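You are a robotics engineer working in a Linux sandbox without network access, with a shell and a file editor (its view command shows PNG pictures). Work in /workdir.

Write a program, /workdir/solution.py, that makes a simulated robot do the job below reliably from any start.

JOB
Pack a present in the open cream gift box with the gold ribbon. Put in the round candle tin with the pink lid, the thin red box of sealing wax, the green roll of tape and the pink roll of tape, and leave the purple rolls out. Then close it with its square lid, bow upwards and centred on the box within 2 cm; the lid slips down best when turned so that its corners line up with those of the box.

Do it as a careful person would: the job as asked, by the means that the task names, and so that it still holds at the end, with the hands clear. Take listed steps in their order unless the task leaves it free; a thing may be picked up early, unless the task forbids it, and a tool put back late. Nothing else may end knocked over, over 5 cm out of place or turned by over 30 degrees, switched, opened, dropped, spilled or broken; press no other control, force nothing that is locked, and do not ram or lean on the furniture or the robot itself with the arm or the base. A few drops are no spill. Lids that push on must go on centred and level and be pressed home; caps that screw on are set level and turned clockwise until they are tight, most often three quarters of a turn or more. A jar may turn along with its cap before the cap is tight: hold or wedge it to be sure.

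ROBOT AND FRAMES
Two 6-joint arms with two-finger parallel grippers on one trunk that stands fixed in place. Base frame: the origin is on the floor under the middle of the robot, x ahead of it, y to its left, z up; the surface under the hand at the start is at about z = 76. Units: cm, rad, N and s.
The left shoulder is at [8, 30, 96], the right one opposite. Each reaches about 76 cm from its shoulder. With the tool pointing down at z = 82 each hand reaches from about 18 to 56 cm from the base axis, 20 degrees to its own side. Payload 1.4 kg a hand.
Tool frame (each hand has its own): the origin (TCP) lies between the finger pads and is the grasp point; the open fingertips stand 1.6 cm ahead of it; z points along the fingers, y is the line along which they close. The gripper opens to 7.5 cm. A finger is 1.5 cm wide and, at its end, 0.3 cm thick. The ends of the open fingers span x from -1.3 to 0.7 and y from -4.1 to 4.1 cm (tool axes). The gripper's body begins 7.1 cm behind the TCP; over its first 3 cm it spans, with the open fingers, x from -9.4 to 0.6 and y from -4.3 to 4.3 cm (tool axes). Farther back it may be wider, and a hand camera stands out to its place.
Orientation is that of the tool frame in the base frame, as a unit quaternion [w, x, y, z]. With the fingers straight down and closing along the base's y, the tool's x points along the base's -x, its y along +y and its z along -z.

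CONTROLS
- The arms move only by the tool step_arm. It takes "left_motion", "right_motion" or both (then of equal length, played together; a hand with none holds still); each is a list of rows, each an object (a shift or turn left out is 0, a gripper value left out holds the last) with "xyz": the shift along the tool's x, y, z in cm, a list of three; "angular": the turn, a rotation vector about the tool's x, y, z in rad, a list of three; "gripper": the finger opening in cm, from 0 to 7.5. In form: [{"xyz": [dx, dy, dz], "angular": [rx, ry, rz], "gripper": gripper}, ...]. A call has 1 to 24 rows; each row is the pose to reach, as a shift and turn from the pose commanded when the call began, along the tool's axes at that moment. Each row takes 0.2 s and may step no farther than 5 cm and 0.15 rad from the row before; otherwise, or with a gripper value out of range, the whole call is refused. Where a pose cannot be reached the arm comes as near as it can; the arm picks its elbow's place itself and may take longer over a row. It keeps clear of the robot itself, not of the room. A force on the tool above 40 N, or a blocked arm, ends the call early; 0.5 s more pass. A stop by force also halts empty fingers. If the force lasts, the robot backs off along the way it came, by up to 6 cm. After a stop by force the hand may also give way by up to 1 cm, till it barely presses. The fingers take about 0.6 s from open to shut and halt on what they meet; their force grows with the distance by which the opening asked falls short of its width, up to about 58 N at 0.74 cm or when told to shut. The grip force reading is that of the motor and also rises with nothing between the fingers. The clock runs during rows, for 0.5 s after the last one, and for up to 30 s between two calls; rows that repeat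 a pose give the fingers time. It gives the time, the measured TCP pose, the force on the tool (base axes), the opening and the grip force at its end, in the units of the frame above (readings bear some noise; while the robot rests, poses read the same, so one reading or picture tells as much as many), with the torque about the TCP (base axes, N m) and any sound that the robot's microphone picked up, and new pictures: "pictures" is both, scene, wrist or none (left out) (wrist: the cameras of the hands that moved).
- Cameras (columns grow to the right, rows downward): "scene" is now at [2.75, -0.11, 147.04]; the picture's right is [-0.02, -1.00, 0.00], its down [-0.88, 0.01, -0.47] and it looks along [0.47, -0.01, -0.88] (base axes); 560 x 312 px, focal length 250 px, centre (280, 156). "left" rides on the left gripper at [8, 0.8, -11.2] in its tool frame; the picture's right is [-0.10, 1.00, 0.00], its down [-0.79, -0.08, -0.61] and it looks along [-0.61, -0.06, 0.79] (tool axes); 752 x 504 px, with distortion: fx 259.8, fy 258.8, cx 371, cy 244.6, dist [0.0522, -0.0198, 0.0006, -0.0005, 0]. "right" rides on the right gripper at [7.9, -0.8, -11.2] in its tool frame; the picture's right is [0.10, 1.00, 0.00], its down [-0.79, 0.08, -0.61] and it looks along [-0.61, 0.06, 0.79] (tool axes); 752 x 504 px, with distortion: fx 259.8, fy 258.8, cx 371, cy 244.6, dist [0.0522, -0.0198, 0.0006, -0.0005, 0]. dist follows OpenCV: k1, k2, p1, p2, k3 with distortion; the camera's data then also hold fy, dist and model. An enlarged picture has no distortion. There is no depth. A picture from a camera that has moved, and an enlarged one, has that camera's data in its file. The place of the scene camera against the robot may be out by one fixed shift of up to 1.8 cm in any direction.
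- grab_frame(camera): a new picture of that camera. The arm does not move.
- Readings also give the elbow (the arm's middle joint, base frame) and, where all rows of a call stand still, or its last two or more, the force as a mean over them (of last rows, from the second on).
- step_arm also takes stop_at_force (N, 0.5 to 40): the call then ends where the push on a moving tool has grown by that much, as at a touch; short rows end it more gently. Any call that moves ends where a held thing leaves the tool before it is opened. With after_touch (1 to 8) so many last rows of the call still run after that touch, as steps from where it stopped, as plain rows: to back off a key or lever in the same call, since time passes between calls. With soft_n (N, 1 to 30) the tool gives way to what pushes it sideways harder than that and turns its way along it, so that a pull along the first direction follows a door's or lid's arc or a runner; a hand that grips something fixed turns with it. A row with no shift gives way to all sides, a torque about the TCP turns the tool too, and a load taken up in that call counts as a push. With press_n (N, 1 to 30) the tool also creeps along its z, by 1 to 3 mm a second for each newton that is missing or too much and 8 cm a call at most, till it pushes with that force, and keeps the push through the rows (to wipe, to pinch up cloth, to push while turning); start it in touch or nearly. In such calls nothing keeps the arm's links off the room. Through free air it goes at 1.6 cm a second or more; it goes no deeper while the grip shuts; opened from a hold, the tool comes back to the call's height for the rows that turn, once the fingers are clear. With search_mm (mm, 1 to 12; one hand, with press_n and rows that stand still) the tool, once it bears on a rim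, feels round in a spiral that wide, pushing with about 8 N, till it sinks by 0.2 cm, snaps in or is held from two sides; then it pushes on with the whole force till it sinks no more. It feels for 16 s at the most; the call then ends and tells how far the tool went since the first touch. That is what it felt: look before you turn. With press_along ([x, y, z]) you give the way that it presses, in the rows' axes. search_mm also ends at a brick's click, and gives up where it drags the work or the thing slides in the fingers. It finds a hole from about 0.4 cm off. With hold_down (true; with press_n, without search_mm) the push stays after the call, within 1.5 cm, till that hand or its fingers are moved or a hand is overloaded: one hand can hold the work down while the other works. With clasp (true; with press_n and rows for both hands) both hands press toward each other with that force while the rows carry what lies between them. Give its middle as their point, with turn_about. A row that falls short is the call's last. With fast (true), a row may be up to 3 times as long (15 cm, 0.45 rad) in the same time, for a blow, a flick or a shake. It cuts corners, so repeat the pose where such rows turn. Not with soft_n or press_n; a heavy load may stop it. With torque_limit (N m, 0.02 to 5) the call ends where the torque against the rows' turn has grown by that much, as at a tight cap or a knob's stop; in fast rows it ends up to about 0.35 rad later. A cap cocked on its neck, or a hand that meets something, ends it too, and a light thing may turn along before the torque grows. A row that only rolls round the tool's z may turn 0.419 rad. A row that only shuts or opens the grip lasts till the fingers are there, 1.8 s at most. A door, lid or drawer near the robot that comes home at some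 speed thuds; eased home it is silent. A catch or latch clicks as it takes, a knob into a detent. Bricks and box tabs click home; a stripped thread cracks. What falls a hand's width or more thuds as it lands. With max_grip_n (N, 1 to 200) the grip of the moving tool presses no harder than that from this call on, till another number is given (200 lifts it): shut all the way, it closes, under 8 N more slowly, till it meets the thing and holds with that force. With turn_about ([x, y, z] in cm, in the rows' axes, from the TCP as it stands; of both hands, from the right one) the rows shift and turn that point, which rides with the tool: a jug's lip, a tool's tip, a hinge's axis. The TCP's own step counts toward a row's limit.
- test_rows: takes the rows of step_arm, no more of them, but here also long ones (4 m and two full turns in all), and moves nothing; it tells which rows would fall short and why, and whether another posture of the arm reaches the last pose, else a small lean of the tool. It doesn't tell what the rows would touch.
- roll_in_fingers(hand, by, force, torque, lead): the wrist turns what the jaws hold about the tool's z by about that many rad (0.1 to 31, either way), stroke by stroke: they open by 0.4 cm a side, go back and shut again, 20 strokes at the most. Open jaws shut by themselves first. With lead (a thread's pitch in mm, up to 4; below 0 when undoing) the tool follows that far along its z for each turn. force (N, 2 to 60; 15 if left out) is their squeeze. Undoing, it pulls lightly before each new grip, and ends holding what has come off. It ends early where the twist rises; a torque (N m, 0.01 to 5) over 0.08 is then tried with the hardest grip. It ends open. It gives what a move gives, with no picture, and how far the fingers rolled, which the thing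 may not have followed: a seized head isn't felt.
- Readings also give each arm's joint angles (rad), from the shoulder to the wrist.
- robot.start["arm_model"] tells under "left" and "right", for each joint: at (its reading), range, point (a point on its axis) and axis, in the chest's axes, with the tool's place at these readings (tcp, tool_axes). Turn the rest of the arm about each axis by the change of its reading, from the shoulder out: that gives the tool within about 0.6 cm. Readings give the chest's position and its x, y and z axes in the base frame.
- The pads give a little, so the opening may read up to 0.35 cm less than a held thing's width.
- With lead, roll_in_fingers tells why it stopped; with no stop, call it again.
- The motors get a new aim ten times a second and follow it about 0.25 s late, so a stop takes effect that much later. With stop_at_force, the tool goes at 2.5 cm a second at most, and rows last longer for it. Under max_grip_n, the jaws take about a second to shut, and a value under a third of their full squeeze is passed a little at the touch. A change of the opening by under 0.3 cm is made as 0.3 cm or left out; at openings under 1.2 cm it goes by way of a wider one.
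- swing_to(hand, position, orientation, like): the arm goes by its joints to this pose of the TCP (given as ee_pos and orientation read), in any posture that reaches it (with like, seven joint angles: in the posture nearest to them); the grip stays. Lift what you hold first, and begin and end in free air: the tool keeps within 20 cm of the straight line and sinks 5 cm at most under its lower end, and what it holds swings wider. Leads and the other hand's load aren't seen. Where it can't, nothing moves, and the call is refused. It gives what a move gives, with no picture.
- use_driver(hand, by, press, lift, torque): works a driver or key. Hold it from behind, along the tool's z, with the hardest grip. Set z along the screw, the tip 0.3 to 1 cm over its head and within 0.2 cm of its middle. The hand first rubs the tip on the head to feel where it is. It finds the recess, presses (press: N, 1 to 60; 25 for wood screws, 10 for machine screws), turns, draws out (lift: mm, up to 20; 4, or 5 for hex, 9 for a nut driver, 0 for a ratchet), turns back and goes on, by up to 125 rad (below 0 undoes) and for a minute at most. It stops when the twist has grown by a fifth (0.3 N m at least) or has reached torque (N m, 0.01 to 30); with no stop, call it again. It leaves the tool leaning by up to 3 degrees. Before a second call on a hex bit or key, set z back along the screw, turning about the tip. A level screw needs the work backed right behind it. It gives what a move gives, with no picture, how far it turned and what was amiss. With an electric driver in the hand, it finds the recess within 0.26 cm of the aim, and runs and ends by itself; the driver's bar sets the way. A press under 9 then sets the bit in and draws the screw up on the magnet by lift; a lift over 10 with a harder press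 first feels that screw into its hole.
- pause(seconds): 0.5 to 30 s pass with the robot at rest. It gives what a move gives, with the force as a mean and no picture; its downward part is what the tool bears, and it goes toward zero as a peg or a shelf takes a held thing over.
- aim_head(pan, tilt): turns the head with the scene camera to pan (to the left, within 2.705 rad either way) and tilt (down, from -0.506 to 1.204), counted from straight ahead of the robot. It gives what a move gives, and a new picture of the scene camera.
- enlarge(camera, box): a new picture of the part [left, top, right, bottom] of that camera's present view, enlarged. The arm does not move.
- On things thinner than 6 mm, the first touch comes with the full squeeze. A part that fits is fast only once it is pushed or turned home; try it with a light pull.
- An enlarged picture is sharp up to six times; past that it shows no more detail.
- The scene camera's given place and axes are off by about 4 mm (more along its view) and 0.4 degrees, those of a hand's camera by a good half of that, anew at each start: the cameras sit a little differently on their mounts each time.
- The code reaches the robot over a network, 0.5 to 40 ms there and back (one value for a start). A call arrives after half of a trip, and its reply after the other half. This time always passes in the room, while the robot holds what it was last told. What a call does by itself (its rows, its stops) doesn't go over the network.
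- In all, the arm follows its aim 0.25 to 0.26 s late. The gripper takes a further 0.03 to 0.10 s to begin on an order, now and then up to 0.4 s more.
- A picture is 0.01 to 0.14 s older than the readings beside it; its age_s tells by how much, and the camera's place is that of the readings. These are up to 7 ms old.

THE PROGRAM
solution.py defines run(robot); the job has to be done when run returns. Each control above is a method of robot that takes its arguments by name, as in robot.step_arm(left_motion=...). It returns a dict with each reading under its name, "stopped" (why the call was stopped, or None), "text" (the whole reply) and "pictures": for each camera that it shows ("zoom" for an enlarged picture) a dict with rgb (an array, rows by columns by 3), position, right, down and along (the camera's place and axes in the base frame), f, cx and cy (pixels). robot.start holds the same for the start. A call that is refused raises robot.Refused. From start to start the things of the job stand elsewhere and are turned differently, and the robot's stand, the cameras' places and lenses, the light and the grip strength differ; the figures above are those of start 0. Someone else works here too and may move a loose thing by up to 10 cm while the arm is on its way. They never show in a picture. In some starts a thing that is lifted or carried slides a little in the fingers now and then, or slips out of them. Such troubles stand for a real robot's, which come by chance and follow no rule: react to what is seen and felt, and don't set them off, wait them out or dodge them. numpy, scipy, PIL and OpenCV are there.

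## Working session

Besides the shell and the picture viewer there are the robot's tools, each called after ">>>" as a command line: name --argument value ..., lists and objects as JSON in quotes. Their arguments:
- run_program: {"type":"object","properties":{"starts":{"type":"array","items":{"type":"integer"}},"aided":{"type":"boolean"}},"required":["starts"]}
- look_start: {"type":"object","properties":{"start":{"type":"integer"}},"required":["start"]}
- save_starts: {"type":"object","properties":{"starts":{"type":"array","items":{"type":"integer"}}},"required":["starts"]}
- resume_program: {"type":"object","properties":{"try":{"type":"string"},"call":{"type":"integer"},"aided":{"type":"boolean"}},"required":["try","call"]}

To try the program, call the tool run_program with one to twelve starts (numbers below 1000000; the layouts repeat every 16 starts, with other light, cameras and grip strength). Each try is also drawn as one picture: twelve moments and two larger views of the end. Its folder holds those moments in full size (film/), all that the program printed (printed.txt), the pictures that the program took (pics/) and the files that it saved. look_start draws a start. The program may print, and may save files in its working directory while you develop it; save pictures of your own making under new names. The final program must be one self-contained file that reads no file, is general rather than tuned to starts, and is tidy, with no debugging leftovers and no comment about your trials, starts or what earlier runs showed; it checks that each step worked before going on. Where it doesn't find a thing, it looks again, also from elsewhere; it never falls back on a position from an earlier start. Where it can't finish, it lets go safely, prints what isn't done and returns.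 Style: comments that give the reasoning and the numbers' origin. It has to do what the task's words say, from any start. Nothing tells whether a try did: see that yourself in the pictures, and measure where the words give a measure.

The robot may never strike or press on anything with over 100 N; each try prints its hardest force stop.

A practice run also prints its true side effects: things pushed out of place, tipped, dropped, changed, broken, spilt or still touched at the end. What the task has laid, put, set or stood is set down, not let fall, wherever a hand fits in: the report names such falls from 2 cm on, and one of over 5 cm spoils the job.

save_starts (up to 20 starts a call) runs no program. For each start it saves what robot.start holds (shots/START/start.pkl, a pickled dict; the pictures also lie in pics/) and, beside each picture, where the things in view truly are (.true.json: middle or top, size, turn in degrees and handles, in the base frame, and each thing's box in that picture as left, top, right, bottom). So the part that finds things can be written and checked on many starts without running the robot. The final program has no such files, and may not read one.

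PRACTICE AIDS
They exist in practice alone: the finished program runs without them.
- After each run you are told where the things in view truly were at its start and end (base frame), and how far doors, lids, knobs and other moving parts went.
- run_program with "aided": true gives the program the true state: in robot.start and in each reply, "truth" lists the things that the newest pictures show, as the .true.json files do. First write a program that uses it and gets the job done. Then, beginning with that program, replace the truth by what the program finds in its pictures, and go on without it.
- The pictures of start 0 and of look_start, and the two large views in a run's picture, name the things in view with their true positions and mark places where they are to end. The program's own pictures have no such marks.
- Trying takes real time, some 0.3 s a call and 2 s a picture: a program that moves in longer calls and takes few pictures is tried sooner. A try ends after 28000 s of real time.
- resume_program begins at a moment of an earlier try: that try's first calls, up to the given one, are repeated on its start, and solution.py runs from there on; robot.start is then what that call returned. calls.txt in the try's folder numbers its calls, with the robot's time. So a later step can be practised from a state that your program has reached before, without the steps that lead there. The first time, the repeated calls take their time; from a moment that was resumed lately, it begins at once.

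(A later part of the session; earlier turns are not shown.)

```bash
cd /workdir; cat dev/final.sh; wc -l src/*.py; cat src/00_head.py; cat src/80_job.py
```

```text
#!/bin/bash
# final.sh: the tidy build, without logging
cd /workdir; cat src/*.py | grep -vE '^\s*(for f in fits: )?note\(' > solution.py; python3 -m py_compile solution.py
    7 src/00_head.py
  135 src/10_geometry.py
  123 src/20_things.py
  217 src/30_vision.py
   91 src/40_gripper.py
  241 src/50_hand.py
  181 src/60_plan.py
  165 src/70_world.py
  476 src/80_job.py
 1636 total
"""Pack a present."""
import contextlib
import copy

import cv2
import numpy as np
from scipy.spatial.transform import Rotation


# ---------------------------------------------------------------------------
# The job.
# ---------------------------------------------------------------------------

HEAD_AIMS = [(-0.05, 1.0), (0.3, 1.1), (-0.4, 0.9)]
# Calibration views: (of the hand's own side's landmark or of the box, cm short of it, turn of
# the heading, tilt, roll, height). They differ in every joint, so that each offset shows.
CALIBRATION_LOOKS = [(False, 9, 0.0, 0.3, 0.0, 93), (False, 10, 0.8, 0.3, 0.0, 92), (True, 10, -0.7, 0.3, 0.0, 91),
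                     (True, 12, 0.0, 0.65, 0.0, 91), (False, 11, -0.4, 0.4, 0.3, 93)]
LANDMARK = np.array([0.15, 0.15, 1e-3, 1e-3, 1e-3, 0.01])  # how well the head's camera places a thing
IN_FINGERS = np.array([0.6, 0.1, 0.6, 0.08, 0.2, 0.08])  # how a held thing may shift, in tool axes
ASKEW = np.array([0, 0, 1.5, 0.15, 0.15, 0])  # a lid caught on the rim, or a present on others
HAND_HEIGHT = np.array([0, 0, 0.1, 0, 0, 0])  # what a hand's camera adds to the doubt in height
TILTS = np.radians([0, 10, 20, 30, 40, 50])
# The lid's way on: its first corner's offsets beyond the box's two walls and depth below the rim,
# and its lean. At 0.19 rad the next two corners are 1.9 cm higher, so they stay over the rim.
LID_WAY = [(0.85, 0.85, -0.6, 0.19), (0.85, 0.85, 1.2, 0.19), (-0.7, 0.85, 1.2, 0.19), (-0.7, -0.7, 1.2, 0.19),
           (-1.1, -1.1, 1.2, 0), (-1.2, -1.2, 1.7, 0), (0, 0, LID_DEPTH + 0.1, 0)]
RELAY = 0.4  # the cost of setting a thing down on the desk, to take it with a better grasp
SETBACKS = 14


class Job:
    def __init__(self, robot):
        self.robot, self.head = robot, Head(robot)
        self.hands = [Hand(robot, "left"), Hand(robot, "right")]
        self.box = Thing("gift box", [BOX])
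        self.lid = Thing("lid", [LID], "gold", ribbon_colour)
        self.presents = [Thing("candle tin", [TIN], "pink", tin_colour),
                         Thing("sealing wax", [WAX, WAX_FLAT], "red", wax_colour),
                         Thing("green tape", [TAPE], "green", tape_colour),
                         Thing("pink tape", [TAPE], "pink", tape_colour)]
        self.things = [self.box, self.lid, *self.presents]
        self.packed = {}  # present: its pose in the box's frame
        self.grasps = []  # (thing, hand, tilt) of each grasp that was begun
        self.relayed = set()
        self.box_home = None  # where the box stood when the lid was first brought to it
        self.surveyed = self.closed = False

    def on_desk(self, *but):
        return [thing for thing in self.things if thing.pose is not None and thing not in but]

    def obstacles(self, *but):
        return [(thing.shape, thing.pose) for thing in self.on_desk(*but)]

    def contents(self):
        return [(thing.shape, T) for thing, T in self.packed.items()]

    def over_box(self, T):
        return BOX.outside(carry(inv(self.box.pose), T[:3, 3])) < 0

    def holder(self, thing):
        return next((hand for hand in self.hands if hand.load is thing), None)

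    def clear_for(self, hand=None):
        for other in self.hands:
            if other is not hand:
                other.park()

    # Looking ---------------------------------------------------------------

    def survey(self):
        """Find, with the arms out of the way, all that is neither packed nor held."""
        self.clear_for()
        missing = [thing for thing in self.things if thing not in self.packed and not self.holder(thing)]
        self.head.aim(*HEAD_AIMS[0])
        if self.box_home is not None and self.lid in missing and self.find_lid_on_box():
            missing = [thing for thing in missing if thing not in (self.box, self.lid)]
        for aim in HEAD_AIMS:
            if missing:
                if aim != HEAD_AIMS[0]:
                    self.head.aim(*aim)
                for thing, fit in self.head.find(missing).items():
                    thing.take(fit)
                    thing.pose = upright(*thing.pose[:2, 3], DESK, yaw_of(thing.pose))
                    note('survey', thing.name, thing.pose[:2, 3], float(np.degrees(yaw_of(thing.pose))), fit.support)
                    missing.remove(thing)
        for thing in missing:
            note('MISSING', thing.name)
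            if thing is not self.box:
                thing.pose = None
        if self.box in missing:
            raise Setback("the gift box isn't to be seen")
        self.surveyed = True

    def find_lid_on_box(self):
        """Look whether the lid lies on the box, and if so whether it sits right."""
        view = self.head.zoom(np.vstack([self.box.hull(), self.box.hull() + 5 * Z]), 1.9)
        lid = self.lid.near(view, self.box.pose[:3, 3], 8, floor=RIM - LID_DEPTH / 2, leeway=ASKEW)
        if not lid or lid.poses[0][2, 3] < DESK + 4:
            return False
        self.lid.take(lid)
        view.hide(self.lid.hull())
        box = max((Fit(view, [(BOX, T, view.on_desk)]) for T in (
            self.box.pose, self.box.aligned(upright(*self.lid.pose[:2, 3], DESK, yaw_of(self.lid.pose))))), key=merit)
        if box.support[0] > 0.65:
            self.box.take(box)
        on_box = inv(self.box.pose) @ self.lid.pose
        # One picture tells the distance poorly, so the lid's offset is taken across the line of
        # sight. Caught on the rim, it would lean by 0.18 rad or be 2.6 cm too high.
        sight = carry(inv(self.box.pose), view.pose[:3, 3]) - on_box[:3, 3]
        offset = on_box[:3, 3] - (BOX_HEIGHT - LID_DEPTH) * Z
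        self.closed = (np.linalg.norm(np.cross(offset, sight)) < 0.6 * np.linalg.norm(sight)
                       and offset[2] < 1.4 and lean_of(on_box) < 0.08)
        note('lid on box', on_box[:3, 3], float(np.degrees(lean_of(on_box))), float(np.degrees(yaw_of(on_box))), lid.support, box.support, box.shown, self.closed)
        return True

    def calibrate(self, hand):
        """Learn where the hand truly is from its camera's views of the box and the lid."""
        self.clear_for(hand)
        hand.forget()
        views, learnt, anchors = [], 0, set()
        for own_side, short, swing, tilt, roll, height in CALIBRATION_LOOKS:
            anchor = self.lid if own_side and hand.side == "right" and self.lid.pose is not None else self.box
            toward = anchor.pose[:3, 3] - hand.chain.base
            axes = tool_axes(np.arctan2(toward[1], toward[0]) + swing, tilt, roll)
            ahead = np.cross(axes[:, 1], Z)
            with contextlib.suppress(ShortFall):  # any pose will do, since the readings tell it
                hand.travel(hand.aloft(pose(axes, (*(anchor.pose[:3, 3] - short * ahead)[:2], height))), OPEN)
            view = hand.look()
            views.append(view)
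            anchors.add(anchor)
            T = anchor.pose
            for rough in search(view, anchor.shape, T[:2, 3] - 4, T[:2, 3] + 4, DESK, 2):
                alone = Fit(view, [(anchor.shape, anchor.aligned(rough), view.on_desk)], view.doubt, reach=1.5)
                fit = Fit(view, [(anchor.shape, T, LANDMARK)] + [(*o, LANDMARK) for o in self.obstacles(anchor)],
                          view.doubt, T @ inv(alone.poses[0]) @ alone.camera, reach=0.8)
                # A moved anchor would be at odds with the other things, or with what is known already.
                surprise = fit.step[:6] @ np.linalg.solve(view.doubt, fit.step[:6])
                others = fit.support[1:][fit.shown[1:] > 0.6]
                note('cal', fit.step[:3], np.degrees(fit.step[3:6]), float(surprise), fit.support, fit.shown)
                if fit.support[0] > 0.75 and surprise < 40 and (len(others) < 2 or others.max() > 0.6):
                    hand.learn(fit)
                    learnt += 1
                    break
        hand.seat = camera_seat(views, hand.mount)
        note('seat', hand.seat, learnt, calib=(hand.side, hand.errors, hand.seat))
        if learnt < 3:
            raise Setback(f"the {hand.side} hand's camera didn't find the box where it was")
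        hand.park()
        for anchor in anchors:  # had one been moved meanwhile, the calibration would be out by as much
            self.spot(self.head.zoom(anchor.hull()), anchor, 0.7)
        hand.calibrated = True

    def spot(self, view, thing, limit=1.8):
        """Refine a thing's pose in a picture. It is a setback if it has moved by over `limit`."""
        before = thing.pose
        leeway = ASKEW / 3 if before[2, 3] > DESK + 1 else HAND_HEIGHT
        fit = thing.near(view, before[:3, 3], 4, support=0.5, floor=before[2, 3], leeway=leeway)  # glare can take half
        if not fit:
            raise Setback(f"the {thing.name} isn't where it was")
        moved = thing.moved(fit)
        thing.take(fit)
        note('  spot', thing.name, thing.pose[:3, 3], (thing.pose - before)[:3, 3], float(moved), fit.support, fit.shown, spot=(thing.name, thing.pose, view.pose))
        if moved > limit:
            raise Setback(f"the {thing.name} has been moved")

    def look_into_box(self, thing):
        """Look straight down into the box, and round it, for a present. Returns whether it was seen."""
        # From 29 cm up the walls hide little of the floor, and the fingers still clear the rim.
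        plans = [(*plan_look(hand, self.box.pose[:3, 3], 29.0), hand) for hand in self.hands if not hand.load]
        for _, T, hand in sorted(plans, key=lambda plan: plan[0]):
            self.clear_for(hand)
            with contextlib.suppress(ShortFall):
                hand.travel(hand.aloft(T), OPEN)
            view = hand.look()
            self.spot(view, self.box)
            if self.find_in_box(view, thing):
                return True
            note('NOT SEEN in box', thing.name)
            fit = thing.near(view, self.box.pose[:3, 3], 22)
            if fit and not self.over_box(fit.poses[0]):
                self.packed.pop(thing, None)
                thing.take(fit)
                return True
        return False

    def find_in_box(self, view, thing):
        """Search the box's floor, and the top of each thing in it, for a present."""
        inner = BOX_HALF - 2 * BOX_WALL
        inside = view.through(carry(self.box.pose, corners((-inner, -inner, BOX_HEIGHT), (inner, inner, BOX_HEIGHT))))
        floors = {BOX_FLOOR} | {T[2, 3] + other.shape.height for other, T in self.packed.items() if other is not thing}
        thing.pose = self.box.pose @ self.packed[thing] if thing in self.packed else None
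        fits = [thing.near(inside, self.box.pose[:3, 3], 5, floor=DESK + floor, leeway=ASKEW / 2, support=0.55)
                for floor in floors]
        fits = [fit for fit in fits if fit and self.over_box(fit.poses[0])]
        thing.pose = None
        if fits:
            fit = max(fits, key=merit)
            thing.shape = fit.things[0][0]
            self.mark_packed(thing, inv(self.box.pose) @ fit.poses[0])
            note('in box', thing.name, (inv(self.box.pose) @ fit.poses[0])[:3, 3], float(np.degrees(lean_of(fit.poses[0]))), fit.support, fit.shown)
        return bool(fits)

    def mark_packed(self, thing, T):
        """A picture tells a thing's height poorly; what lies under the thing tells it well."""
        self.packed.pop(thing, None)
        self.packed[thing] = upright(*T[:2, 3], rest_height(T[None, :3, 3], self.contents())[0], yaw_of(T))

    def check_hold(self, hand):
        """Check that the load is still held. The lid turns on its knot, so look how it sits now."""
        if not hand.holds():
            raise Setback(f"the {hand.load.name} slipped out of the fingers")
        if hand.load is self.lid:
            view = hand.look()
            view.pose = inv(view.tool) @ view.pose
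            fit = max((Fit(view, [(LID, inv(hand.grip), IN_FINGERS)], reach=reach) for reach in (0.4, 1.5)), key=merit)
            note('  hold', fit.step[6:9], np.degrees(fit.step[9:]), fit.support, fit.shown, hand.opening(), hold=(hand.load.name, hand.side, hand.grip, view.pose, view.tool, hand.opening()))
            if fit.support[0] > 0.5:
                hand.grip = inv(fit.poses[0])

    def spot_box_past_load(self, hand):
        self.check_hold(hand)
        view = hand.look()
        view.hide(carry(view.tool @ inv(hand.grip), hand.load.shape.hull))
        self.spot(view, self.box)

    # Handling --------------------------------------------------------------

    def placing_costs(self, thing):
        """For each hand and tilt of the grasp, the cost of putting a thing where it belongs."""
        def cost(hand, tilt):
            if thing is self.lid:
                return self.lid_way(hand, grip_on(LID, tilt))[0] + 0.2 * tilt  # upright, the knot holds best
            return plan_place(hand, thing.shape, grip_on(thing.shape, tilt), self.box.pose, self.contents())[0]
        return {(hand, tilt): cost(hand, tilt) for hand in self.hands for tilt in TILTS}

    def choose(self, thing):
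        """The hand and the tilt to take a thing with. A grasp that came to nothing before costs more."""
        placing, costs = self.placing_costs(thing), {}
        for (hand, tilt), place in placing.items():
            pick = plan_pick(hand, thing.shape, thing.pose, tilt, self.obstacles(thing))[0]
            if pick < 1.5:
                costs[hand, tilt] = (pick + min(place, min(placing.values()) + RELAY)
                                     + 0.1 * self.grasps.count((thing, hand, tilt)))
        if not costs:
            raise Setback(f"no hand gets at the {thing.name}")
        hand, tilt = min(costs, key=costs.get)
        note('PACK', thing.name, hand.side, float(np.degrees(tilt)), float(costs[hand, tilt]), float(placing[hand, tilt]))
        self.grasps.append((thing, hand, tilt))
        return hand, tilt

    def relay(self, hand, cost, placing):
        """Set the load down on the desk, once at most, if another grasp would place it much better."""
        thing, best = hand.load, min(placing, key=placing.get)
        if thing in self.relayed or cost < placing[best] + RELAY:
            return False
        detour, frame = plan_relay(hand, *best, self.obstacles())
        note('RELAY', float(cost), float(placing[best]), float(detour), frame[:3, 3], best[0].side)
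        if detour > min(cost - placing[best], 1):
            return False
        self.relayed.add(thing)
        self.set_down(hand, frame)
        return True

    def set_down(self, hand, frame):
        thing = hand.load
        self.clear_for(hand)
        hand.travel(shifted(frame, 3 * Z) @ hand.grip)
        self.check_hold(hand)
        hand.enter(shifted(frame, 0.1 * Z) @ hand.grip, 0.3, 2, sink=0.3)
        lying = hand.pose() @ inv(hand.grip)
        thing.pose = upright(*lying[:2, 3], frame[2, 3], yaw_of(lying))
        hand.let_go(min(width_of(thing.shape) + 2.2, OPEN))
        hand.back_out()

    def pick(self, hand, thing, tilt):
        self.clear_for(hand)
        shape, grip = thing.shape, grip_on(thing.shape, tilt)
        opening = min(width_of(shape) + 2.2, OPEN)
        frame = plan_pick(hand, shape, thing.pose, tilt, self.obstacles(thing))[1]
        own = inv(thing.pose) @ frame @ grip
        # Come down in stages and look again at each, since the thing may be moved meanwhile.
        hand.travel(shifted(thing.pose @ own, 7 * Z), opening)
        self.spot(hand.look(), thing)
        hand.enter(shifted(thing.pose @ own, 2.6 * Z), 0.3, sink=0.3)
        self.spot(hand.look(), thing)
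        hand.settle(shifted(thing.pose @ own, 2.6 * Z), 0.2, sink=0.3)
        if hand.enter(thing.pose @ own, 0.15)[2] > 0.5:
            raise Setback(f"the fingers didn't come down round the {thing.name}")
        held = hand.shut()
        note('shut', thing.name, held, hand.reply[hand.side + '_finger_force'])
        if abs(held - width_of(shape) + 0.2) > 0.6:
            hand.let_go(opening)
            raise Setback(f"the fingers missed the {thing.name}")
        # The fingers have centred it between them.
        reached = grip @ inv(thing.pose @ own) @ hand.pose()
        hand.load, hand.grip = thing, pose(grip[:3, :3], reached[:3, 3] * [1, 0, 1])
        hand.origin, hand.way_out, thing.pose = thing.pose @ own @ inv(grip), [], None
        self.check_hold(hand)
        hand.glide(shifted(hand.pose(), 3 * Z), pace=1.0)
        self.check_hold(hand)

    def put_in(self, hand):
        thing, shape = hand.load, hand.load.shape
        self.clear_for(hand)
        cost, frame, entry = plan_place(hand, shape, hand.grip, self.box.pose, self.contents())
        note('plan', float(cost), frame[:3, 3], entry)
        if cost > 1.5 * RELAY and self.relay(hand, cost, self.placing_costs(thing)):
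            return

        def tool(share):  # at this share of the way from the thing's place up to the rim
            return self.box.pose @ shifted(frame, share * entry) @ hand.grip

        # Look at the box from a little back and above, where the load hides less of it.
        hand.travel(shifted(tool(1), 2 * Z + 4 * np.cross(Z, tool(1)[:3, 1])))
        self.spot_box_past_load(hand)
        hand.glide(shifted(tool(1), 2 * Z))  # stay high over the rim, in case the load has slid down
        hand.glide(tool(1))
        hand.settle(tool(1), 0.25)
        self.spot_box_past_load(hand)
        hand.settle(tool(1), 0.2)
        # Little settling on the last leg, where it would wind the arm up against what it touches.
        for share, tolerance, tries in ((0.6, 0.2, 3), (0.3, 0.2, 3), (0.1, 0.2, 2), (0, 0.45, 1)):
            miss = hand.enter(tool(share), tolerance, tries, sink=0.6)
            if np.linalg.norm(miss) > 1.0:  # friction alone holds the hand off by up to 0.7 cm
                note('BLOCKED', share, miss)
                break
        lying = inv(self.box.pose) @ hand.pose() @ inv(hand.grip)
        if lying[2, 3] > frame[2, 3] + 2.5:
            raise Setback(f"the {thing.name} caught on the way in")
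        note('release', lying[:3, 3], miss, hand.opening())
        self.mark_packed(thing, lying)
        opening = width_of(shape) + RELEASE
        hand.let_go(opening)
        if hand.opening() < opening - 0.12:  # the fingers bear on the box's walls and would lift it
            hand.let_go(opening - 0.3)
        hand.back_out()
        if not self.look_into_box(thing):
            print(f"The {thing.name} was let go inside the box, but can't be made out there.")
        elif thing not in self.packed:
            raise Setback(f"the {thing.name} lies beside the box")

    def pack(self, thing):
        if not self.holder(thing) and (thing.pose is None or self.over_box(thing.pose)):
            thing.pose = None  # it isn't on the desk: it may have slipped into the box
            if not self.look_into_box(thing):
                raise Setback(f"the {thing.name} isn't to be seen")
            if thing in self.packed:
                return
        if not self.holder(thing):
            hand, tilt = self.choose(thing)
            self.pick(hand, thing, tilt)
        self.put_in(self.holder(thing))

    def lid_way(self, hand, grip):
        """The cost of setting the lid on with this grip, and the lid's poses on the way.

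        The lid has only 0.17 cm of play a side, and the arm wobbles by as much. So it goes on
        corner first, wide of the box, and draws first one and then the other of that corner's
        walls against the box, which squares the box to it. It keeps on drawing while it is
        levelled, so that all the play is at the far walls as they pass the rim.
        """
        plans = []
        for quarter, corner in np.ndindex(4, 4):
            a, b = self.box.pose[:3, :3] @ SIDES[corner], self.box.pose[:3, :3] @ SIDES[corner - 1]
            seat = self.box.pose @ upright(0, 0, BOX_HEIGHT, quarter * np.pi / 2)
            way = np.array([nudge(np.r_[out_a * a + out_b * b - depth * Z, lean * np.cross(Z, a + b) / np.sqrt(2)],
                                  seat[:3, 3] + LID_HALF * (a + b)) @ seat for out_a, out_b, depth, lean in LID_WAY])
            outward = (seat[:3, 3] - hand.chain.base)[:2]
            # Pressed down, the arm gives way outward: with the near corner first, that helps.
            cost = (strain(hand, way @ grip).max() + 0.05 * (hand.solve(way @ grip)[0][:, 5] ** 2).max()
                    + 0.1 * (a + b)[:2] @ outward / np.linalg.norm(outward))
            if self.box_home is not None:  # a try that fails leaves the box drawn 2.5 cm aside
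                cost += 0.5 * tightness(4.5 - np.linalg.norm(self.box.pose[:3, 3] - 1.8 * (a + b) - self.box_home))
            plans.append((cost, way))
        return min(plans, key=lambda plan: plan[0])

    def close(self):
        if not self.holder(self.lid):
            if self.lid.pose is None:
                raise Setback("the lid isn't to be seen")
            hand, tilt = self.choose(self.lid)
            if self.lid.pose[2, 3] < DESK + 1:
                # The lid will hide the box, so the hand looks at it first, from about where it will be.
                self.clear_for(hand)
                T = self.lid_way(hand, grip_on(LID, tilt))[1][-1] @ grip_on(LID, tilt)
                with contextlib.suppress(ShortFall):
                    hand.travel(shifted(T, 6 * Z + 4 * np.cross(Z, T[:3, 1])), OPEN)
                self.spot(hand.look(), self.box)
            self.pick(hand, self.lid, tilt)
        hand = self.holder(self.lid)
        if self.relay(hand, self.lid_way(hand, hand.grip)[0], self.placing_costs(self.lid)):
            return
        if self.box_home is None:
            self.box_home = self.box.pose[:3, 3]
        self.put_lid_on(hand)
        self.lid.pose = hand.pose() @ inv(hand.grip)
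        hand.let_go(4)
        hand.back_out()
        self.survey()
        if not self.closed:
            raise Setback("the lid doesn't sit right")

    def put_lid_on(self, hand):
        self.clear_for(hand)
        over, down, *drawing, level, sunk, seated = self.lid_way(hand, hand.grip)[1]
        hand.travel(shifted(over, 1.5 * Z) @ hand.grip)
        self.check_hold(hand)
        width = hand.opening()
        hand.glide(over @ hand.grip)
        hand.settle(over @ hand.grip, 0.15)
        hand.way_out = [shifted(hand.pose(), 2 * Z)]
        for T in (down, *drawing):
            while True:
                hand.glide(T @ hand.grip, pace=0.3)
                miss = hand.settle(T @ hand.grip, 0.2, 2)
                note('lid step', miss, hand.opening())
                if hand.opening() > width - 0.08:
                    break
                # The fingers have closed further: the knot has turned between them.
                self.check_hold(hand)
                width = hand.opening()
            if miss[2] > 0.55:
                raise Setback("the lid's corner came down on the rim")
        hand.play(hand.line(hand.pose(), level @ hand.grip, 0.25) + hand.line(level @ hand.grip, sunk @ hand.grip, 0.25))
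        hand.way_out = [shifted(hand.pose(), 3 * Z)]
        self.check_hold(hand)
        note('lid sunk', difference(hand.pose() @ inv(hand.grip), sunk))
        if carry(hand.pose() @ inv(hand.grip), LID.foot)[:, 2].max() > RIM - 0.7:
            raise Setback("the lid caught on the rim")
        # The lid's walls take the box back to where it stood.
        hand.glide(seated @ hand.grip, pace=0.4)
        hand.settle(seated @ hand.grip, 0.25, 1)
        hand.way_out = [shifted(hand.pose(), 4 * Z)]

    def work(self):
        """Do whatever is still to be done."""
        reply = self.robot.pause(seconds=1.0)  # what has slipped comes to rest
        for hand in self.hands:
            hand.reply = reply
            if hand.load and not hand.holds():
                hand.load = None
            hand.back_out()
        if not self.surveyed:
            self.survey()
        for hand in self.hands[::-1]:
            if not hand.calibrated:
                self.calibrate(hand)
        for thing in self.presents:
            while thing not in self.packed:
                self.pack(thing)
        while not self.closed:
            self.close()

    def give_up(self):
        """Put back what the hands hold, draw them off, and tell what is left undone."""
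        for hand in self.hands:
            try:
                hand.back_out()
                if hand.load:
                    self.set_down(hand, hand.origin)
                hand.park()
            except (Setback, self.robot.Refused) as setback:
                print(f"The {hand.side} hand couldn't be cleared:", setback)
        undone = [f"the {thing.name} isn't in the box" for thing in self.presents if thing not in self.packed]
        print("Not done:", "; ".join(undone + ["the box isn't closed"]))


def run(robot):
    job = Job(robot)
    for count in range(1, SETBACKS + 1):
        try:
            job.work()
            print("Done: the four presents are in the box and its lid is on.")
            return
        except (Setback, robot.Refused) as setback:
            note('SETBACK', setback)
            print("Looking again:", str(setback).split(";")[0][:80])
            job.surveyed = False
            if count % 5 == 0:  # so many setbacks may come from a bad calibration
                for hand in job.hands:
                    hand.calibrated &= bool(hand.load) or job.box_home is not None
    job.give_up()
```

```bash
cd /workdir; cat src/10_geometry.py src/20_things.py src/30_vision.py
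```

```text
# ---------------------------------------------------------------------------
# Geometry. A pose is a 4 x 4 matrix; lengths are in cm, angles in rad.
# ---------------------------------------------------------------------------

X, Y, Z = np.eye(3)
DOWN = np.diag([-1.0, 1.0, -1.0])  # tool axes, fingers down, camera toward the robot


def turn(vector):
    return Rotation.from_rotvec(vector).as_matrix()


def pose(rotation=np.eye(3), position=(0, 0, 0)):
    rotation, position = np.asarray(rotation), np.asarray(position)
    T = np.zeros(np.broadcast_shapes(rotation.shape[:-2], position.shape[:-1]) + (4, 4))
    T[..., :3, :3], T[..., :3, 3], T[..., 3, 3] = rotation, position, 1
    return T


def inv(T):
    return pose(T[:3, :3].T, -T[:3, :3].T @ T[:3, 3])


def carry(T, points):
    """Points moved by one pose, or by each of a stack of poses."""
    if T.ndim == 3:
        return points @ T[:, :3, :3].swapaxes(1, 2) + T[:, None, :3, 3]
    return np.asarray(points, float) @ T[:3, :3].T + T[:3, 3]


def shifted(T, shift):
    return pose(T[..., :3, :3], T[..., :3, 3] + shift)


def nudge(step, pivot):
    """The rigid motion that turns by step[3:] about pivot and shifts by step[:3]."""
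    R = turn(step[3:])
    return pose(R, pivot - R @ pivot + step[:3])


def difference(A, B):
    """The shift and turn, in base axes, that take pose B to pose A."""
    return np.r_[A[:3, 3] - B[:3, 3], Rotation.from_matrix(A[:3, :3] @ B[:3, :3].T).as_rotvec()]


def between(A, B, share):
    return nudge(share * difference(B, A), A[:3, 3]) @ A


def upright(x, y, z, yaw=0.0):
    return pose(turn(yaw * Z), (x, y, z))


def yaw_of(T):
    return float(np.arctan2(T[1, 0], T[0, 0]))


def lean_of(T):
    return float(np.arccos(np.clip(T[2, 2], -1, 1)))


def wrap(angle, period=2 * np.pi):
    return (angle + period / 2) % period - period / 2


def tool_axes(heading, tilt, roll=0.0):
    """Fingers leaning by tilt from straight down toward heading, and by roll to their side."""
    return turn(heading * Z) @ turn(roll * X) @ turn(-tilt * Y) @ DOWN


class Chain:
    """One arm's kinematics: a yaw joint, three parallel pitch joints and a two-axis wrist."""

    def __init__(self, start, side):
        model = start["arm_model"][side]
        chest = pose(np.transpose(start["chest axes"]), start["chest position"])
        real = np.linalg.norm(model["axis"], axis=1) > 0.5  # one listed joint is a dummy
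        self.zero = np.array(model["at"])[real]
        self.limits = np.array(model["range"])[real]
        self.points = carry(chest, np.array(model["point"])[real])
        axes = np.array(model["axis"])[real] @ chest[:3, :3].T
        self.axes = axes / np.linalg.norm(axes, axis=1)[:, None]
        tool = Rotation.from_matrix(np.transpose(model["tool_axes"])).as_matrix()
        self.tool = chest @ pose(tool, model["tcp"])
        # Take as reference the posture whose last axis lies in the arm's plane:
        # from there the wrist's three turns are plain Euler angles.
        pitch, yaw, roll = self.axes[3:]
        angle = -np.arctan((roll @ pitch) / (np.cross(yaw, roll) @ pitch))
        square = nudge(np.r_[0, 0, 0, angle * yaw], self.points[4])
        self.zero[4] += angle
        self.tool = square @ self.tool
        self.points[5], self.axes[5] = carry(square, self.points[5]), square[:3, :3] @ roll
        self.wrist = self.points[5] + self.axes[5] * ((self.points[4] - self.points[5]) @ self.axes[5])
        self.base = self.points[0]

    def forward(self, q):
        T = np.eye(4)
        for angle, axis, point in zip(q - self.zero, self.axes, self.points):
            T = T @ nudge(np.r_[0, 0, 0, angle * axis], point)
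        return T @ self.tool

    def inverse(self, T):
        """Joint angles (elbow up) for one pose or a stack, and the reach left over in cm."""
        stack = T.reshape(-1, 4, 4) @ inv(self.tool)
        pitch, yaw, roll = self.axes[3:]
        ahead = np.cross(pitch, Z)

        def planar(points):  # place in the arm's plane, as a complex number
            return (points - self.base) @ ahead + 1j * points[..., 2]

        wrist = stack[:, :3, :3] @ self.wrist + stack[:, :3, 3] - self.base
        azimuth = np.arctan2(wrist @ pitch, wrist @ ahead)
        frame = np.c_[pitch, yaw, np.cross(pitch, yaw)]
        rest = frame.T @ turn(-azimuth[:, None] * Z) @ stack[:, :3, :3] @ frame
        total = np.arctan2(-rest[:, 1, 2], rest[:, 2, 2])
        side = np.arcsin(np.clip(rest[:, 0, 2], -1, 1))
        spin = np.arctan2(-rest[:, 0, 1], rest[:, 0, 0]) * np.sign(roll @ frame[:, 2])
        shoulder, elbow, hinge = planar(self.points[1:4])
        upper, fore = elbow - shoulder, hinge - elbow
        span = (np.hypot(wrist[:, 0], wrist[:, 1]) + 1j * (wrist[:, 2] + self.base[2])
                - (planar(self.wrist) - hinge) * np.exp(-1j * total) - shoulder)
        a, b, c = abs(upper), abs(fore), np.abs(span)
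        bend = np.arccos(np.clip((c * c - a * a - b * b) / (2 * a * b), -1, 1))
        first = np.angle(upper * (a + b * np.exp(-1j * bend)) / span)
        second = bend - np.angle(upper / fore)
        q = self.zero + np.c_[azimuth * self.axes[0, 2], first, second,
                              total - first - second, side, spin]
        spare = a + b - c
        return (q, spare) if T.ndim == 3 else (q[0], spare[0])

    def margin(self, q):
        """How far the joint nearest to one of its ends is from it."""
        return np.minimum(q - self.limits[:, 0], self.limits[:, 1] - q).min(axis=-1)


# ---------------------------------------------------------------------------
# The things. Each has its origin in the middle of its underside. Sizes were
# measured in calibrated pictures and are good to about half a millimetre.
# ---------------------------------------------------------------------------

DESK = 76.0
BOX_HALF, BOX_HEIGHT, BOX_WALL, BOX_FLOOR = 6.54, 9.7, 0.17, 0.38
LID_HALF, LID_HEIGHT, RIBBON_HALF, KNOT_TOP = 6.96, 3.08, 0.87, 5.2
LID_ROUNDING, LID_CORNER = 0.35, 0.5  # the radii of its upper and of its upright edges
LID_DEPTH = 2.6  # how far the lid slips down over the box
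TIN_RADIUS, TIN_HEIGHT = 3.35, 1.8
TAPE_RADIUS, TAPE_BORE, TAPE_HEIGHT = 2.2, 1.44, 1.52
WAX_THICK, WAX_LONG, WAX_WIDE = 1.44, 10.84, 4.62
SIDES = np.array([X, Y, -X, -Y])


def edge(start, end, bright, spacing=0.5, trim=0.3):
    """Samples of a straight edge: rows of point, tangent and the way to its brighter side."""
    length = np.linalg.norm(end - start)
    tangent = (end - start) / length
    at = np.linspace(trim, length - trim, max(2, int(length / spacing)))[:, None]
    return np.c_[start + at * tangent, np.tile(np.r_[tangent, bright], (len(at), 1))]


def circle(radius, height, outward, count):
    angle = np.arange(count) * 2 * np.pi / count
    spoke = np.c_[np.cos(angle), np.sin(angle), 0 * angle]
    return np.c_[radius * spoke + height * Z, np.cross(Z, spoke), outward * spoke]


def box_outline(eye):
    """The box's silhouette, and the near rims, which are brighter than the shaded inside."""
    h, top, edges = BOX_HALF, BOX_HEIGHT * Z, []
    for n, t in zip(SIDES, np.roll(SIDES, -1, 0)):
        faces_eye = eye @ n > h
        if faces_eye:
            inner = (h - BOX_WALL) * n + top
            edges += [edge(inner - h * t, inner + h * t, n), edge(h * (n - t), h * (n + t), Z)]
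        else:
            edges.append(edge(h * (n - t) + top, h * (n + t) + top, -n))
        if faces_eye != (eye @ t > h):
            edges.append(edge(h * (n + t), h * (n + t) + top, -t if faces_eye else -n))
    return np.vstack(edges)


def lid_outline(eye):
    """The lid's silhouette and the ribbon, which runs along its y; the bow's loops lie along x."""
    h, r, edges = LID_HALF, LID_ROUNDING, []
    for n, t in zip(SIDES, np.roll(SIDES, -1, 0)):
        if eye @ n > h:
            middle, inward = h * n, Z
        else:  # the line of sight grazes the rounded upper edge
            core = (h - r) * n + (LID_HEIGHT - r) * Z
            inward = (eye - core) @ n * Z - (eye - core) @ Z * n
            inward /= np.linalg.norm(inward)
            middle = core - r * inward
        edges.append(edge(middle - h * t, middle + h * t, inward, trim=0.7))
        if (eye @ n > h) != (eye @ t > h):
            core = (h - LID_CORNER) * (n + t)
            out = np.cross(Z, eye - core)
            out *= np.sign(out @ core) / np.linalg.norm(out)
            edges.append(edge(core + LID_CORNER * out, core + LID_CORNER * out + LID_HEIGHT * Z, -out, trim=0.4))
    for n in (X, -X):
        for t in (Y, -Y):
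            foot = RIBBON_HALF * n + LID_HEIGHT * Z
            edges.append(edge(foot + 2.5 * t, foot + (h - r) * t, n))
    return np.vstack(edges)


def tin_outline(eye):
    """The bright metal ring round the label, just inside the lid's rolled edge."""
    return circle(TIN_RADIUS - 0.1, TIN_HEIGHT - 0.08, -1, 48)


def tape_outline(eye):
    return np.vstack([circle(TAPE_RADIUS, TAPE_HEIGHT, -1, 32), circle(TAPE_BORE, TAPE_HEIGHT, 1, 20)])


def wax_outline(width, height):
    """The upper face of the wax box, whose length is along x: its 0.15 cm wide gold border."""
    half = np.array([WAX_LONG, width, 0]) / 2
    edges = [edge(half * (n - t) + height * Z, half * (n + t) + height * Z, -n, spacing)
             for n, t, spacing in zip(SIDES, np.roll(SIDES, -1, 0), [0.12, 0.5] * 2)]
    edges += [edge(half * (n - X) - 0.15 * n + height * Z, half * (n + X) - 0.15 * n + height * Z, n, 1.0, 0.6)
              for n in (Y, -Y) if width < height]
    return lambda eye: np.vstack(edges)


def gap(out, up):
    """Signed distance from a prism, given those from its sides and from its top."""
    return np.where((out > 0) & (up > 0), np.hypot(out, up), np.maximum(out, up))


class Shape:
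    """half: half the length and width; period: the turn after which it looks the same (0: round)."""

    def __init__(self, outline, half, height, period):
        self.outline, self.half, self.height, self.period = outline, np.array(half), height, period
        if period:
            foot = np.vstack([np.linspace(n - t, n + t, 6)[:-1] * [*half, 0]
                              for n, t in zip(SIDES, np.roll(SIDES, -1, 0))])
        else:
            foot = circle(half[0], 0, 1, 16)[:, :3]
        self.foot, self.hull = foot, np.vstack([foot, foot + height * Z])

    def outside(self, points):
        """Signed distance from the footprint to points given in the shape's own frame."""
        if self.period:
            return gap(np.abs(points[..., 0]) - self.half[0], np.abs(points[..., 1]) - self.half[1])
        return np.hypot(points[..., 0], points[..., 1]) - self.half[0]

    def distance(self, points):
        return gap(self.outside(points), points[..., 2] - self.height)


BOX = Shape(box_outline, [BOX_HALF] * 2, BOX_HEIGHT, np.pi / 2)
LID = Shape(lid_outline, [LID_HALF] * 2, LID_HEIGHT, np.pi)
TIN = Shape(tin_outline, [TIN_RADIUS] * 2, TIN_HEIGHT, 0)
TAPE = Shape(tape_outline, [TAPE_RADIUS] * 2, TAPE_HEIGHT, 0)
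WAX = Shape(wax_outline(WAX_THICK, WAX_WIDE), [WAX_LONG / 2, WAX_THICK / 2], WAX_WIDE, np.pi)
WAX_FLAT = Shape(wax_outline(WAX_WIDE, WAX_THICK), [WAX_LONG / 2, WAX_WIDE / 2], WAX_THICK, np.pi)


# ---------------------------------------------------------------------------
# Seeing: search a picture for a shape's outline, then fit the outline closely.
# ---------------------------------------------------------------------------

# An edge counts for less where it is darker on the side that should be brighter, as happens
# before the window's glare on the desk, or in the box.
REVERSED = 0.5


class View:
    """A picture with its camera. `pose` is the best guess of where that camera is."""

    def __init__(self, picture):
        self.picture, self.rgb = picture, picture["rgb"]
        axes = np.c_[picture["right"], picture["down"], picture["along"]]
        self.given = pose(Rotation.from_matrix(axes).as_matrix(), picture["position"])
        self.pose, self.pivot = self.given, self.given[:3, 3]
        self.focal = np.array([picture["f"], picture.get("fy", picture["f"])])
        self.centre = np.array([picture["cx"], picture["cy"]]) - 0.5  # in array indices
        self.lens = picture.get("dist")
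        self.tone = cv2.GaussianBlur(self.rgb.astype(np.float32).mean(2) / 255, (0, 0), 0.7)
        self.clear = np.ones(self.tone.shape, np.uint8)  # 0 where the robot hides the view
        # How far a thing found on the desk may be from where the search put it.
        self.on_desk = np.array([1.0, 1.0, 0.15, 0.004, 0.004, 0.2])

    def project(self, points, camera=None):
        local = carry(inv(self.pose if camera is None else camera), points)
        depth = np.maximum(local[..., 2], 0.3)
        x, y = local[..., 0] / depth, local[..., 1] / depth
        if self.lens is not None:
            k1, k2, p1, p2, k3 = self.lens
            r2 = np.minimum(x * x + y * y, 3.2)  # the polynomial folds back outside the picture
            k = 1 + k1 * r2 + k2 * r2 ** 2 + k3 * r2 ** 3
            x, y = (x * k + 2 * p1 * x * y + p2 * (r2 + 2 * x * x),
                    y * k + p1 * (r2 + 2 * y * y) + 2 * p2 * x * y)
        pixels = np.stack([x, y], -1) * self.focal + self.centre
        pixels[local[..., 2] < 0.3] = -1e4
        return np.clip(pixels, -1e4, 1e4)

    @staticmethod
    def sample(image, pixels, border=cv2.BORDER_REPLICATE):
        grid = pixels.astype(np.float32)
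        values = cv2.remap(image, grid if grid.ndim == 3 else grid[None], None,
                           cv2.INTER_LINEAR, borderMode=border)
        return values if grid.ndim == 3 else values[0]

    def shows(self, pixels):
        return self.sample(self.clear, pixels, cv2.BORDER_CONSTANT) > 0

    def hide(self, points):
        """Mask the convex solid with these corners, and 3 pixels round it."""
        points = np.vstack([points, (points[:, None] + points[None]).reshape(-1, 3) / 2])
        pixels = self.project(points)
        pixels = pixels[np.abs(pixels).max(1) < 9e3]
        if len(pixels) > 2:
            hull = cv2.convexHull(np.round(pixels).astype(np.int32))
            cv2.fillConvexPoly(self.clear, hull, 0)
            cv2.polylines(self.clear, [hull], True, 0, 7)

    def through(self, corners):
        """A copy that shows only what is seen through an opening with these corners."""
        view, window = copy.copy(self), np.zeros_like(self.clear)
        cv2.fillConvexPoly(window, cv2.convexHull(np.round(self.project(corners)).astype(np.int32)), 1)
        view.clear = self.clear * window
        return view

    def colours(self, points):
        """The colours at those of the points that are in view."""
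        pixels = self.project(points)
        return self.sample(self.rgb, pixels)[self.shows(pixels)].astype(float)


def outline_of(shape, T, eye):
    rows = shape.outline(carry(inv(T), eye))
    return carry(T, rows[:, :3]), rows[:, 3:6] @ T[:3, :3].T, rows[:, 6:] @ T[:3, :3].T


def across(project, points, tangents, brighter):
    """Where edge samples fall under a projection, and the unit normals to their brighter side."""
    at = project(points)
    along = project(points + 0.05 * tangents) - at
    normals = np.c_[-along[:, 1], along[:, 0]]
    normals /= np.linalg.norm(normals, axis=1)[:, None] + 1e-9
    flip = ((project(points + 0.05 * brighter) - at) * normals).sum(1) < 0
    return at, np.where(flip[:, None], -normals, normals)


def search(view, shape, low, high, floor, count=5):
    """The likeliest upright poses of a shape that stands at height `floor` between two corners.

    The picture is warped onto the plane of the shape's top, where its outline keeps its size.
    Lower edges still shift with the viewing angle, so the outline is made anew for each tile.
    """
    cell = 0.3 if shape.half.min() > 5 else 0.15
    tile, ways, height, eye = round(4.5 / cell) * 2, 16, floor + shape.height, view.pose[:3, 3]
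    if eye[2] < height + 1:
        return []
    border = int((np.hypot(*shape.half) + 10) / cell) if shape is BOX or shape is LID else int(6 / cell)
    tiles = np.ceil((np.asarray(high) - low) / cell / tile).astype(int)
    origin = (np.asarray(low) + high) / 2 - (tiles * tile / 2 + border) * cell
    gx, gy = np.meshgrid(*(origin[k] + cell * np.arange(tiles[k] * tile + 2 * border) for k in (0, 1)))
    pixels = view.project(np.dstack([gx, gy, np.full_like(gx, height)]))
    visible = cv2.erode(view.shows(pixels).astype(np.uint8), None).astype(np.float32)
    tone = cv2.GaussianBlur(np.log(view.sample(view.tone, pixels) + 0.1), (0, 0), 0.6)
    dx, dy = (cv2.Sobel(tone, cv2.CV_32F, *order) / 4 for order in ((1, 0), (0, 1)))
    response = []
    for angle in np.arange(ways) * 2 * np.pi / ways:
        c, s = np.float32(np.cos(angle)), np.float32(np.sin(angle))
        rise = dx * c + dy * s
        step = np.tanh(np.maximum(np.abs(rise) - np.abs(dx * s - dy * c), 0) / 0.2)
        response.append(cv2.blur(cv2.dilate(step * np.where(rise > 0, visible, REVERSED * visible), None), (3, 3)))
    windows = np.lib.stride_tricks.sliding_window_view(np.array(response + [visible]), (tile, tile), (1, 2))

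    def on_plane(points):
        drop = np.maximum(eye[2] - points[:, 2:], 0.5)
        return (eye[:2] + (points[:, :2] - eye[:2]) * (eye[2] - height) / drop - origin) / cell

    # Between two tried turns the shape's far end moves by about three cells.
    turns = max(1, round(shape.period * shape.half.max() / cell / 3))
    found = []
    for i, j in np.ndindex(*tiles):
        corner = border + tile * np.array([i, j])
        middle = origin + (corner + tile // 2) * cell
        if not windows[-1, corner[1], corner[0]].any():
            continue
        for yaw in np.arange(turns) * shape.period / turns:
            at, normals = across(on_plane, *outline_of(shape, upright(*middle, floor, yaw), eye))
            at = np.round(at).astype(int) - tile // 2
            u, v = np.clip(at, 0, np.array(windows.shape[2:0:-1]) - 1).T
            way = np.round(np.arctan2(normals[:, 1], normals[:, 0]) / (2 * np.pi) * ways).astype(int) % ways
            score = windows[way, v, u].sum(0) / np.maximum(windows[-1, v, u].sum(0), 0.6 * len(u))
            row, column = np.unravel_index(score.argmax(), score.shape)
            found.append((score[row, column], *(origin + (corner + (column, row)) * cell), yaw))
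    best = []
    for score, x, y, yaw in sorted(found, reverse=True):
        if score < 0.25 or len(best) == count:
            break
        if all(np.hypot(x - T[0, 3], y - T[1, 3]) > 2
               or shape.period and abs(wrap(yaw - yaw_of(T), shape.period)) > 0.3 for T in best):
            best.append(upright(x, y, floor, yaw))
    return best


class Fit:
    """Moves a camera and some things until the things' outlines lie on edges in the picture.

    `things` lists (shape, pose, spread); a spread is how far (3 shifts, 3 turns) the pose may
    be off. The camera's `doubt` is the covariance of such a step about the view's pivot, and
    `camera` a pose to start from. `reach` is how far, in cm, edges are looked for at first.
    """

    def __init__(self, view, things, doubt=None, camera=None, reach=0.5):
        self.view, self.things, self.pivot = view, things, view.pivot
        self.prior = np.diag(1 / np.concatenate([np.full(6, 1e-5)] + [t[2] for t in things]) ** 2)
        if doubt is not None:
            self.prior[:6, :6] = np.linalg.inv(doubt)
        self.step = np.zeros(len(self.prior))
        if camera is not None:
            self.step[:6] = difference(camera @ inv(view.pose) @ pose(position=self.pivot),
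                                       pose(position=self.pivot))
        self.update()
        scale = view.focal[0] / np.linalg.norm(things[0][1][:3, 3] - view.pose[:3, 3])  # pixels per cm
        reach, self.tolerance = reach * scale, np.clip(0.1 * scale, 1.5, 2.5)
        for pixels in [reach * 0.6 ** k for k in range(8) if reach * 0.6 ** k > 3.5] + [3, 3]:
            self.improve(pixels)

    def update(self):
        self.camera = nudge(self.step[:6], self.pivot) @ self.view.pose
        self.poses = [nudge(step, T[:3, 3]) @ T
                      for (_, T, _), step in zip(self.things, self.step[6:].reshape(-1, 6))]

    def improve(self, reach):
        view = self.view
        outlines = [outline_of(t[0], T, self.camera[:3, 3]) for t, T in zip(self.things, self.poses)]
        owner = np.concatenate([np.full(len(o[0]), k) for k, o in enumerate(outlines)])
        points, tangents, brighter = map(np.vstack, zip(*outlines))
        at, normals = across(lambda p: view.project(p, self.camera), points, tangents, brighter)
        shown = view.shows(at)
        # Candidate edges: peaks of the step in brightness along each normal, to a fraction of a pixel.
        offsets = np.arange(-reach, reach + 0.01, 0.5)
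        line = at[:, None] + offsets[:, None] * normals[:, None]
        ahead, behind = (view.sample(view.tone, line + s * normals[:, None]) for s in (1, -1))
        rise = (ahead - behind) * view.shows(line) * shown[:, None]
        rise = np.maximum(rise, -REVERSED * rise)
        before, here, after = rise[:, :-2], rise[:, 1:-1], rise[:, 2:]
        contrast = here / ((ahead + behind)[:, 1:-1] / 2 + 0.1)
        strength = np.tanh(contrast / 0.3) * ((here > before) & (here >= after) & (contrast > 0.04))
        peak = offsets[1:-1] + 0.25 * np.clip(
            (before - after) / np.minimum(before - 2 * here + after, -1e-6), -1, 1)
        # How each sample moves along its normal with each unknown.
        slope = np.stack([((view.project(points + 0.02 * axis, self.camera) - at) * normals).sum(1) / 0.02
                          for axis in np.eye(3)], 1) * shown[:, None]
        J = np.zeros((len(at), len(self.step)))
        J[:, :6] = -np.c_[slope, np.cross(points - self.pivot - self.step[:3], slope)]
        for k, T in enumerate(self.poses):
            own = owner == k
            J[own, 6 + 6 * k:12 + 6 * k] = np.c_[slope[own], np.cross(points[own] - T[:3, 3], slope[own])]
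        # Reweighted least squares, the tolerance shrinking so that stray edges drop out.
        change, rows = np.zeros(len(self.step)), np.arange(len(at))
        for width in np.maximum(np.repeat([0.6, 0.45, 0.33, 0.25, 0.2], 2) * reach, 1.0):
            miss = peak - (J @ change)[:, None]
            liking = strength * np.exp(-0.5 * (miss / width) ** 2)
            pick = liking.argmax(1)
            weight = liking[rows, pick] / (2 * width) ** 2  # neighbours err alike: count each as a quarter
            information = J.T @ (J * weight[:, None]) + self.prior
            change = np.linalg.solve(information, J.T @ (weight * peak[rows, pick]) - self.prior @ self.step)
        self.step = self.step + change
        self.update()
        self.covariance = np.linalg.inv(information)
        held = (np.abs(miss[rows, pick]) < self.tolerance) & (strength[rows, pick] > 0.2)
        self.pixels, self.held = at[shown], held[shown]
        # For each thing: the share of its outline in view, and the share of that which lies on edges.
        self.shown = np.array([shown[owner == k].mean() for k in range(len(self.things))])
        self.support = np.array([held[owner == k].mean() for k in range(len(self.things))])
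        self.support /= np.maximum(self.shown, 1e-6)
```

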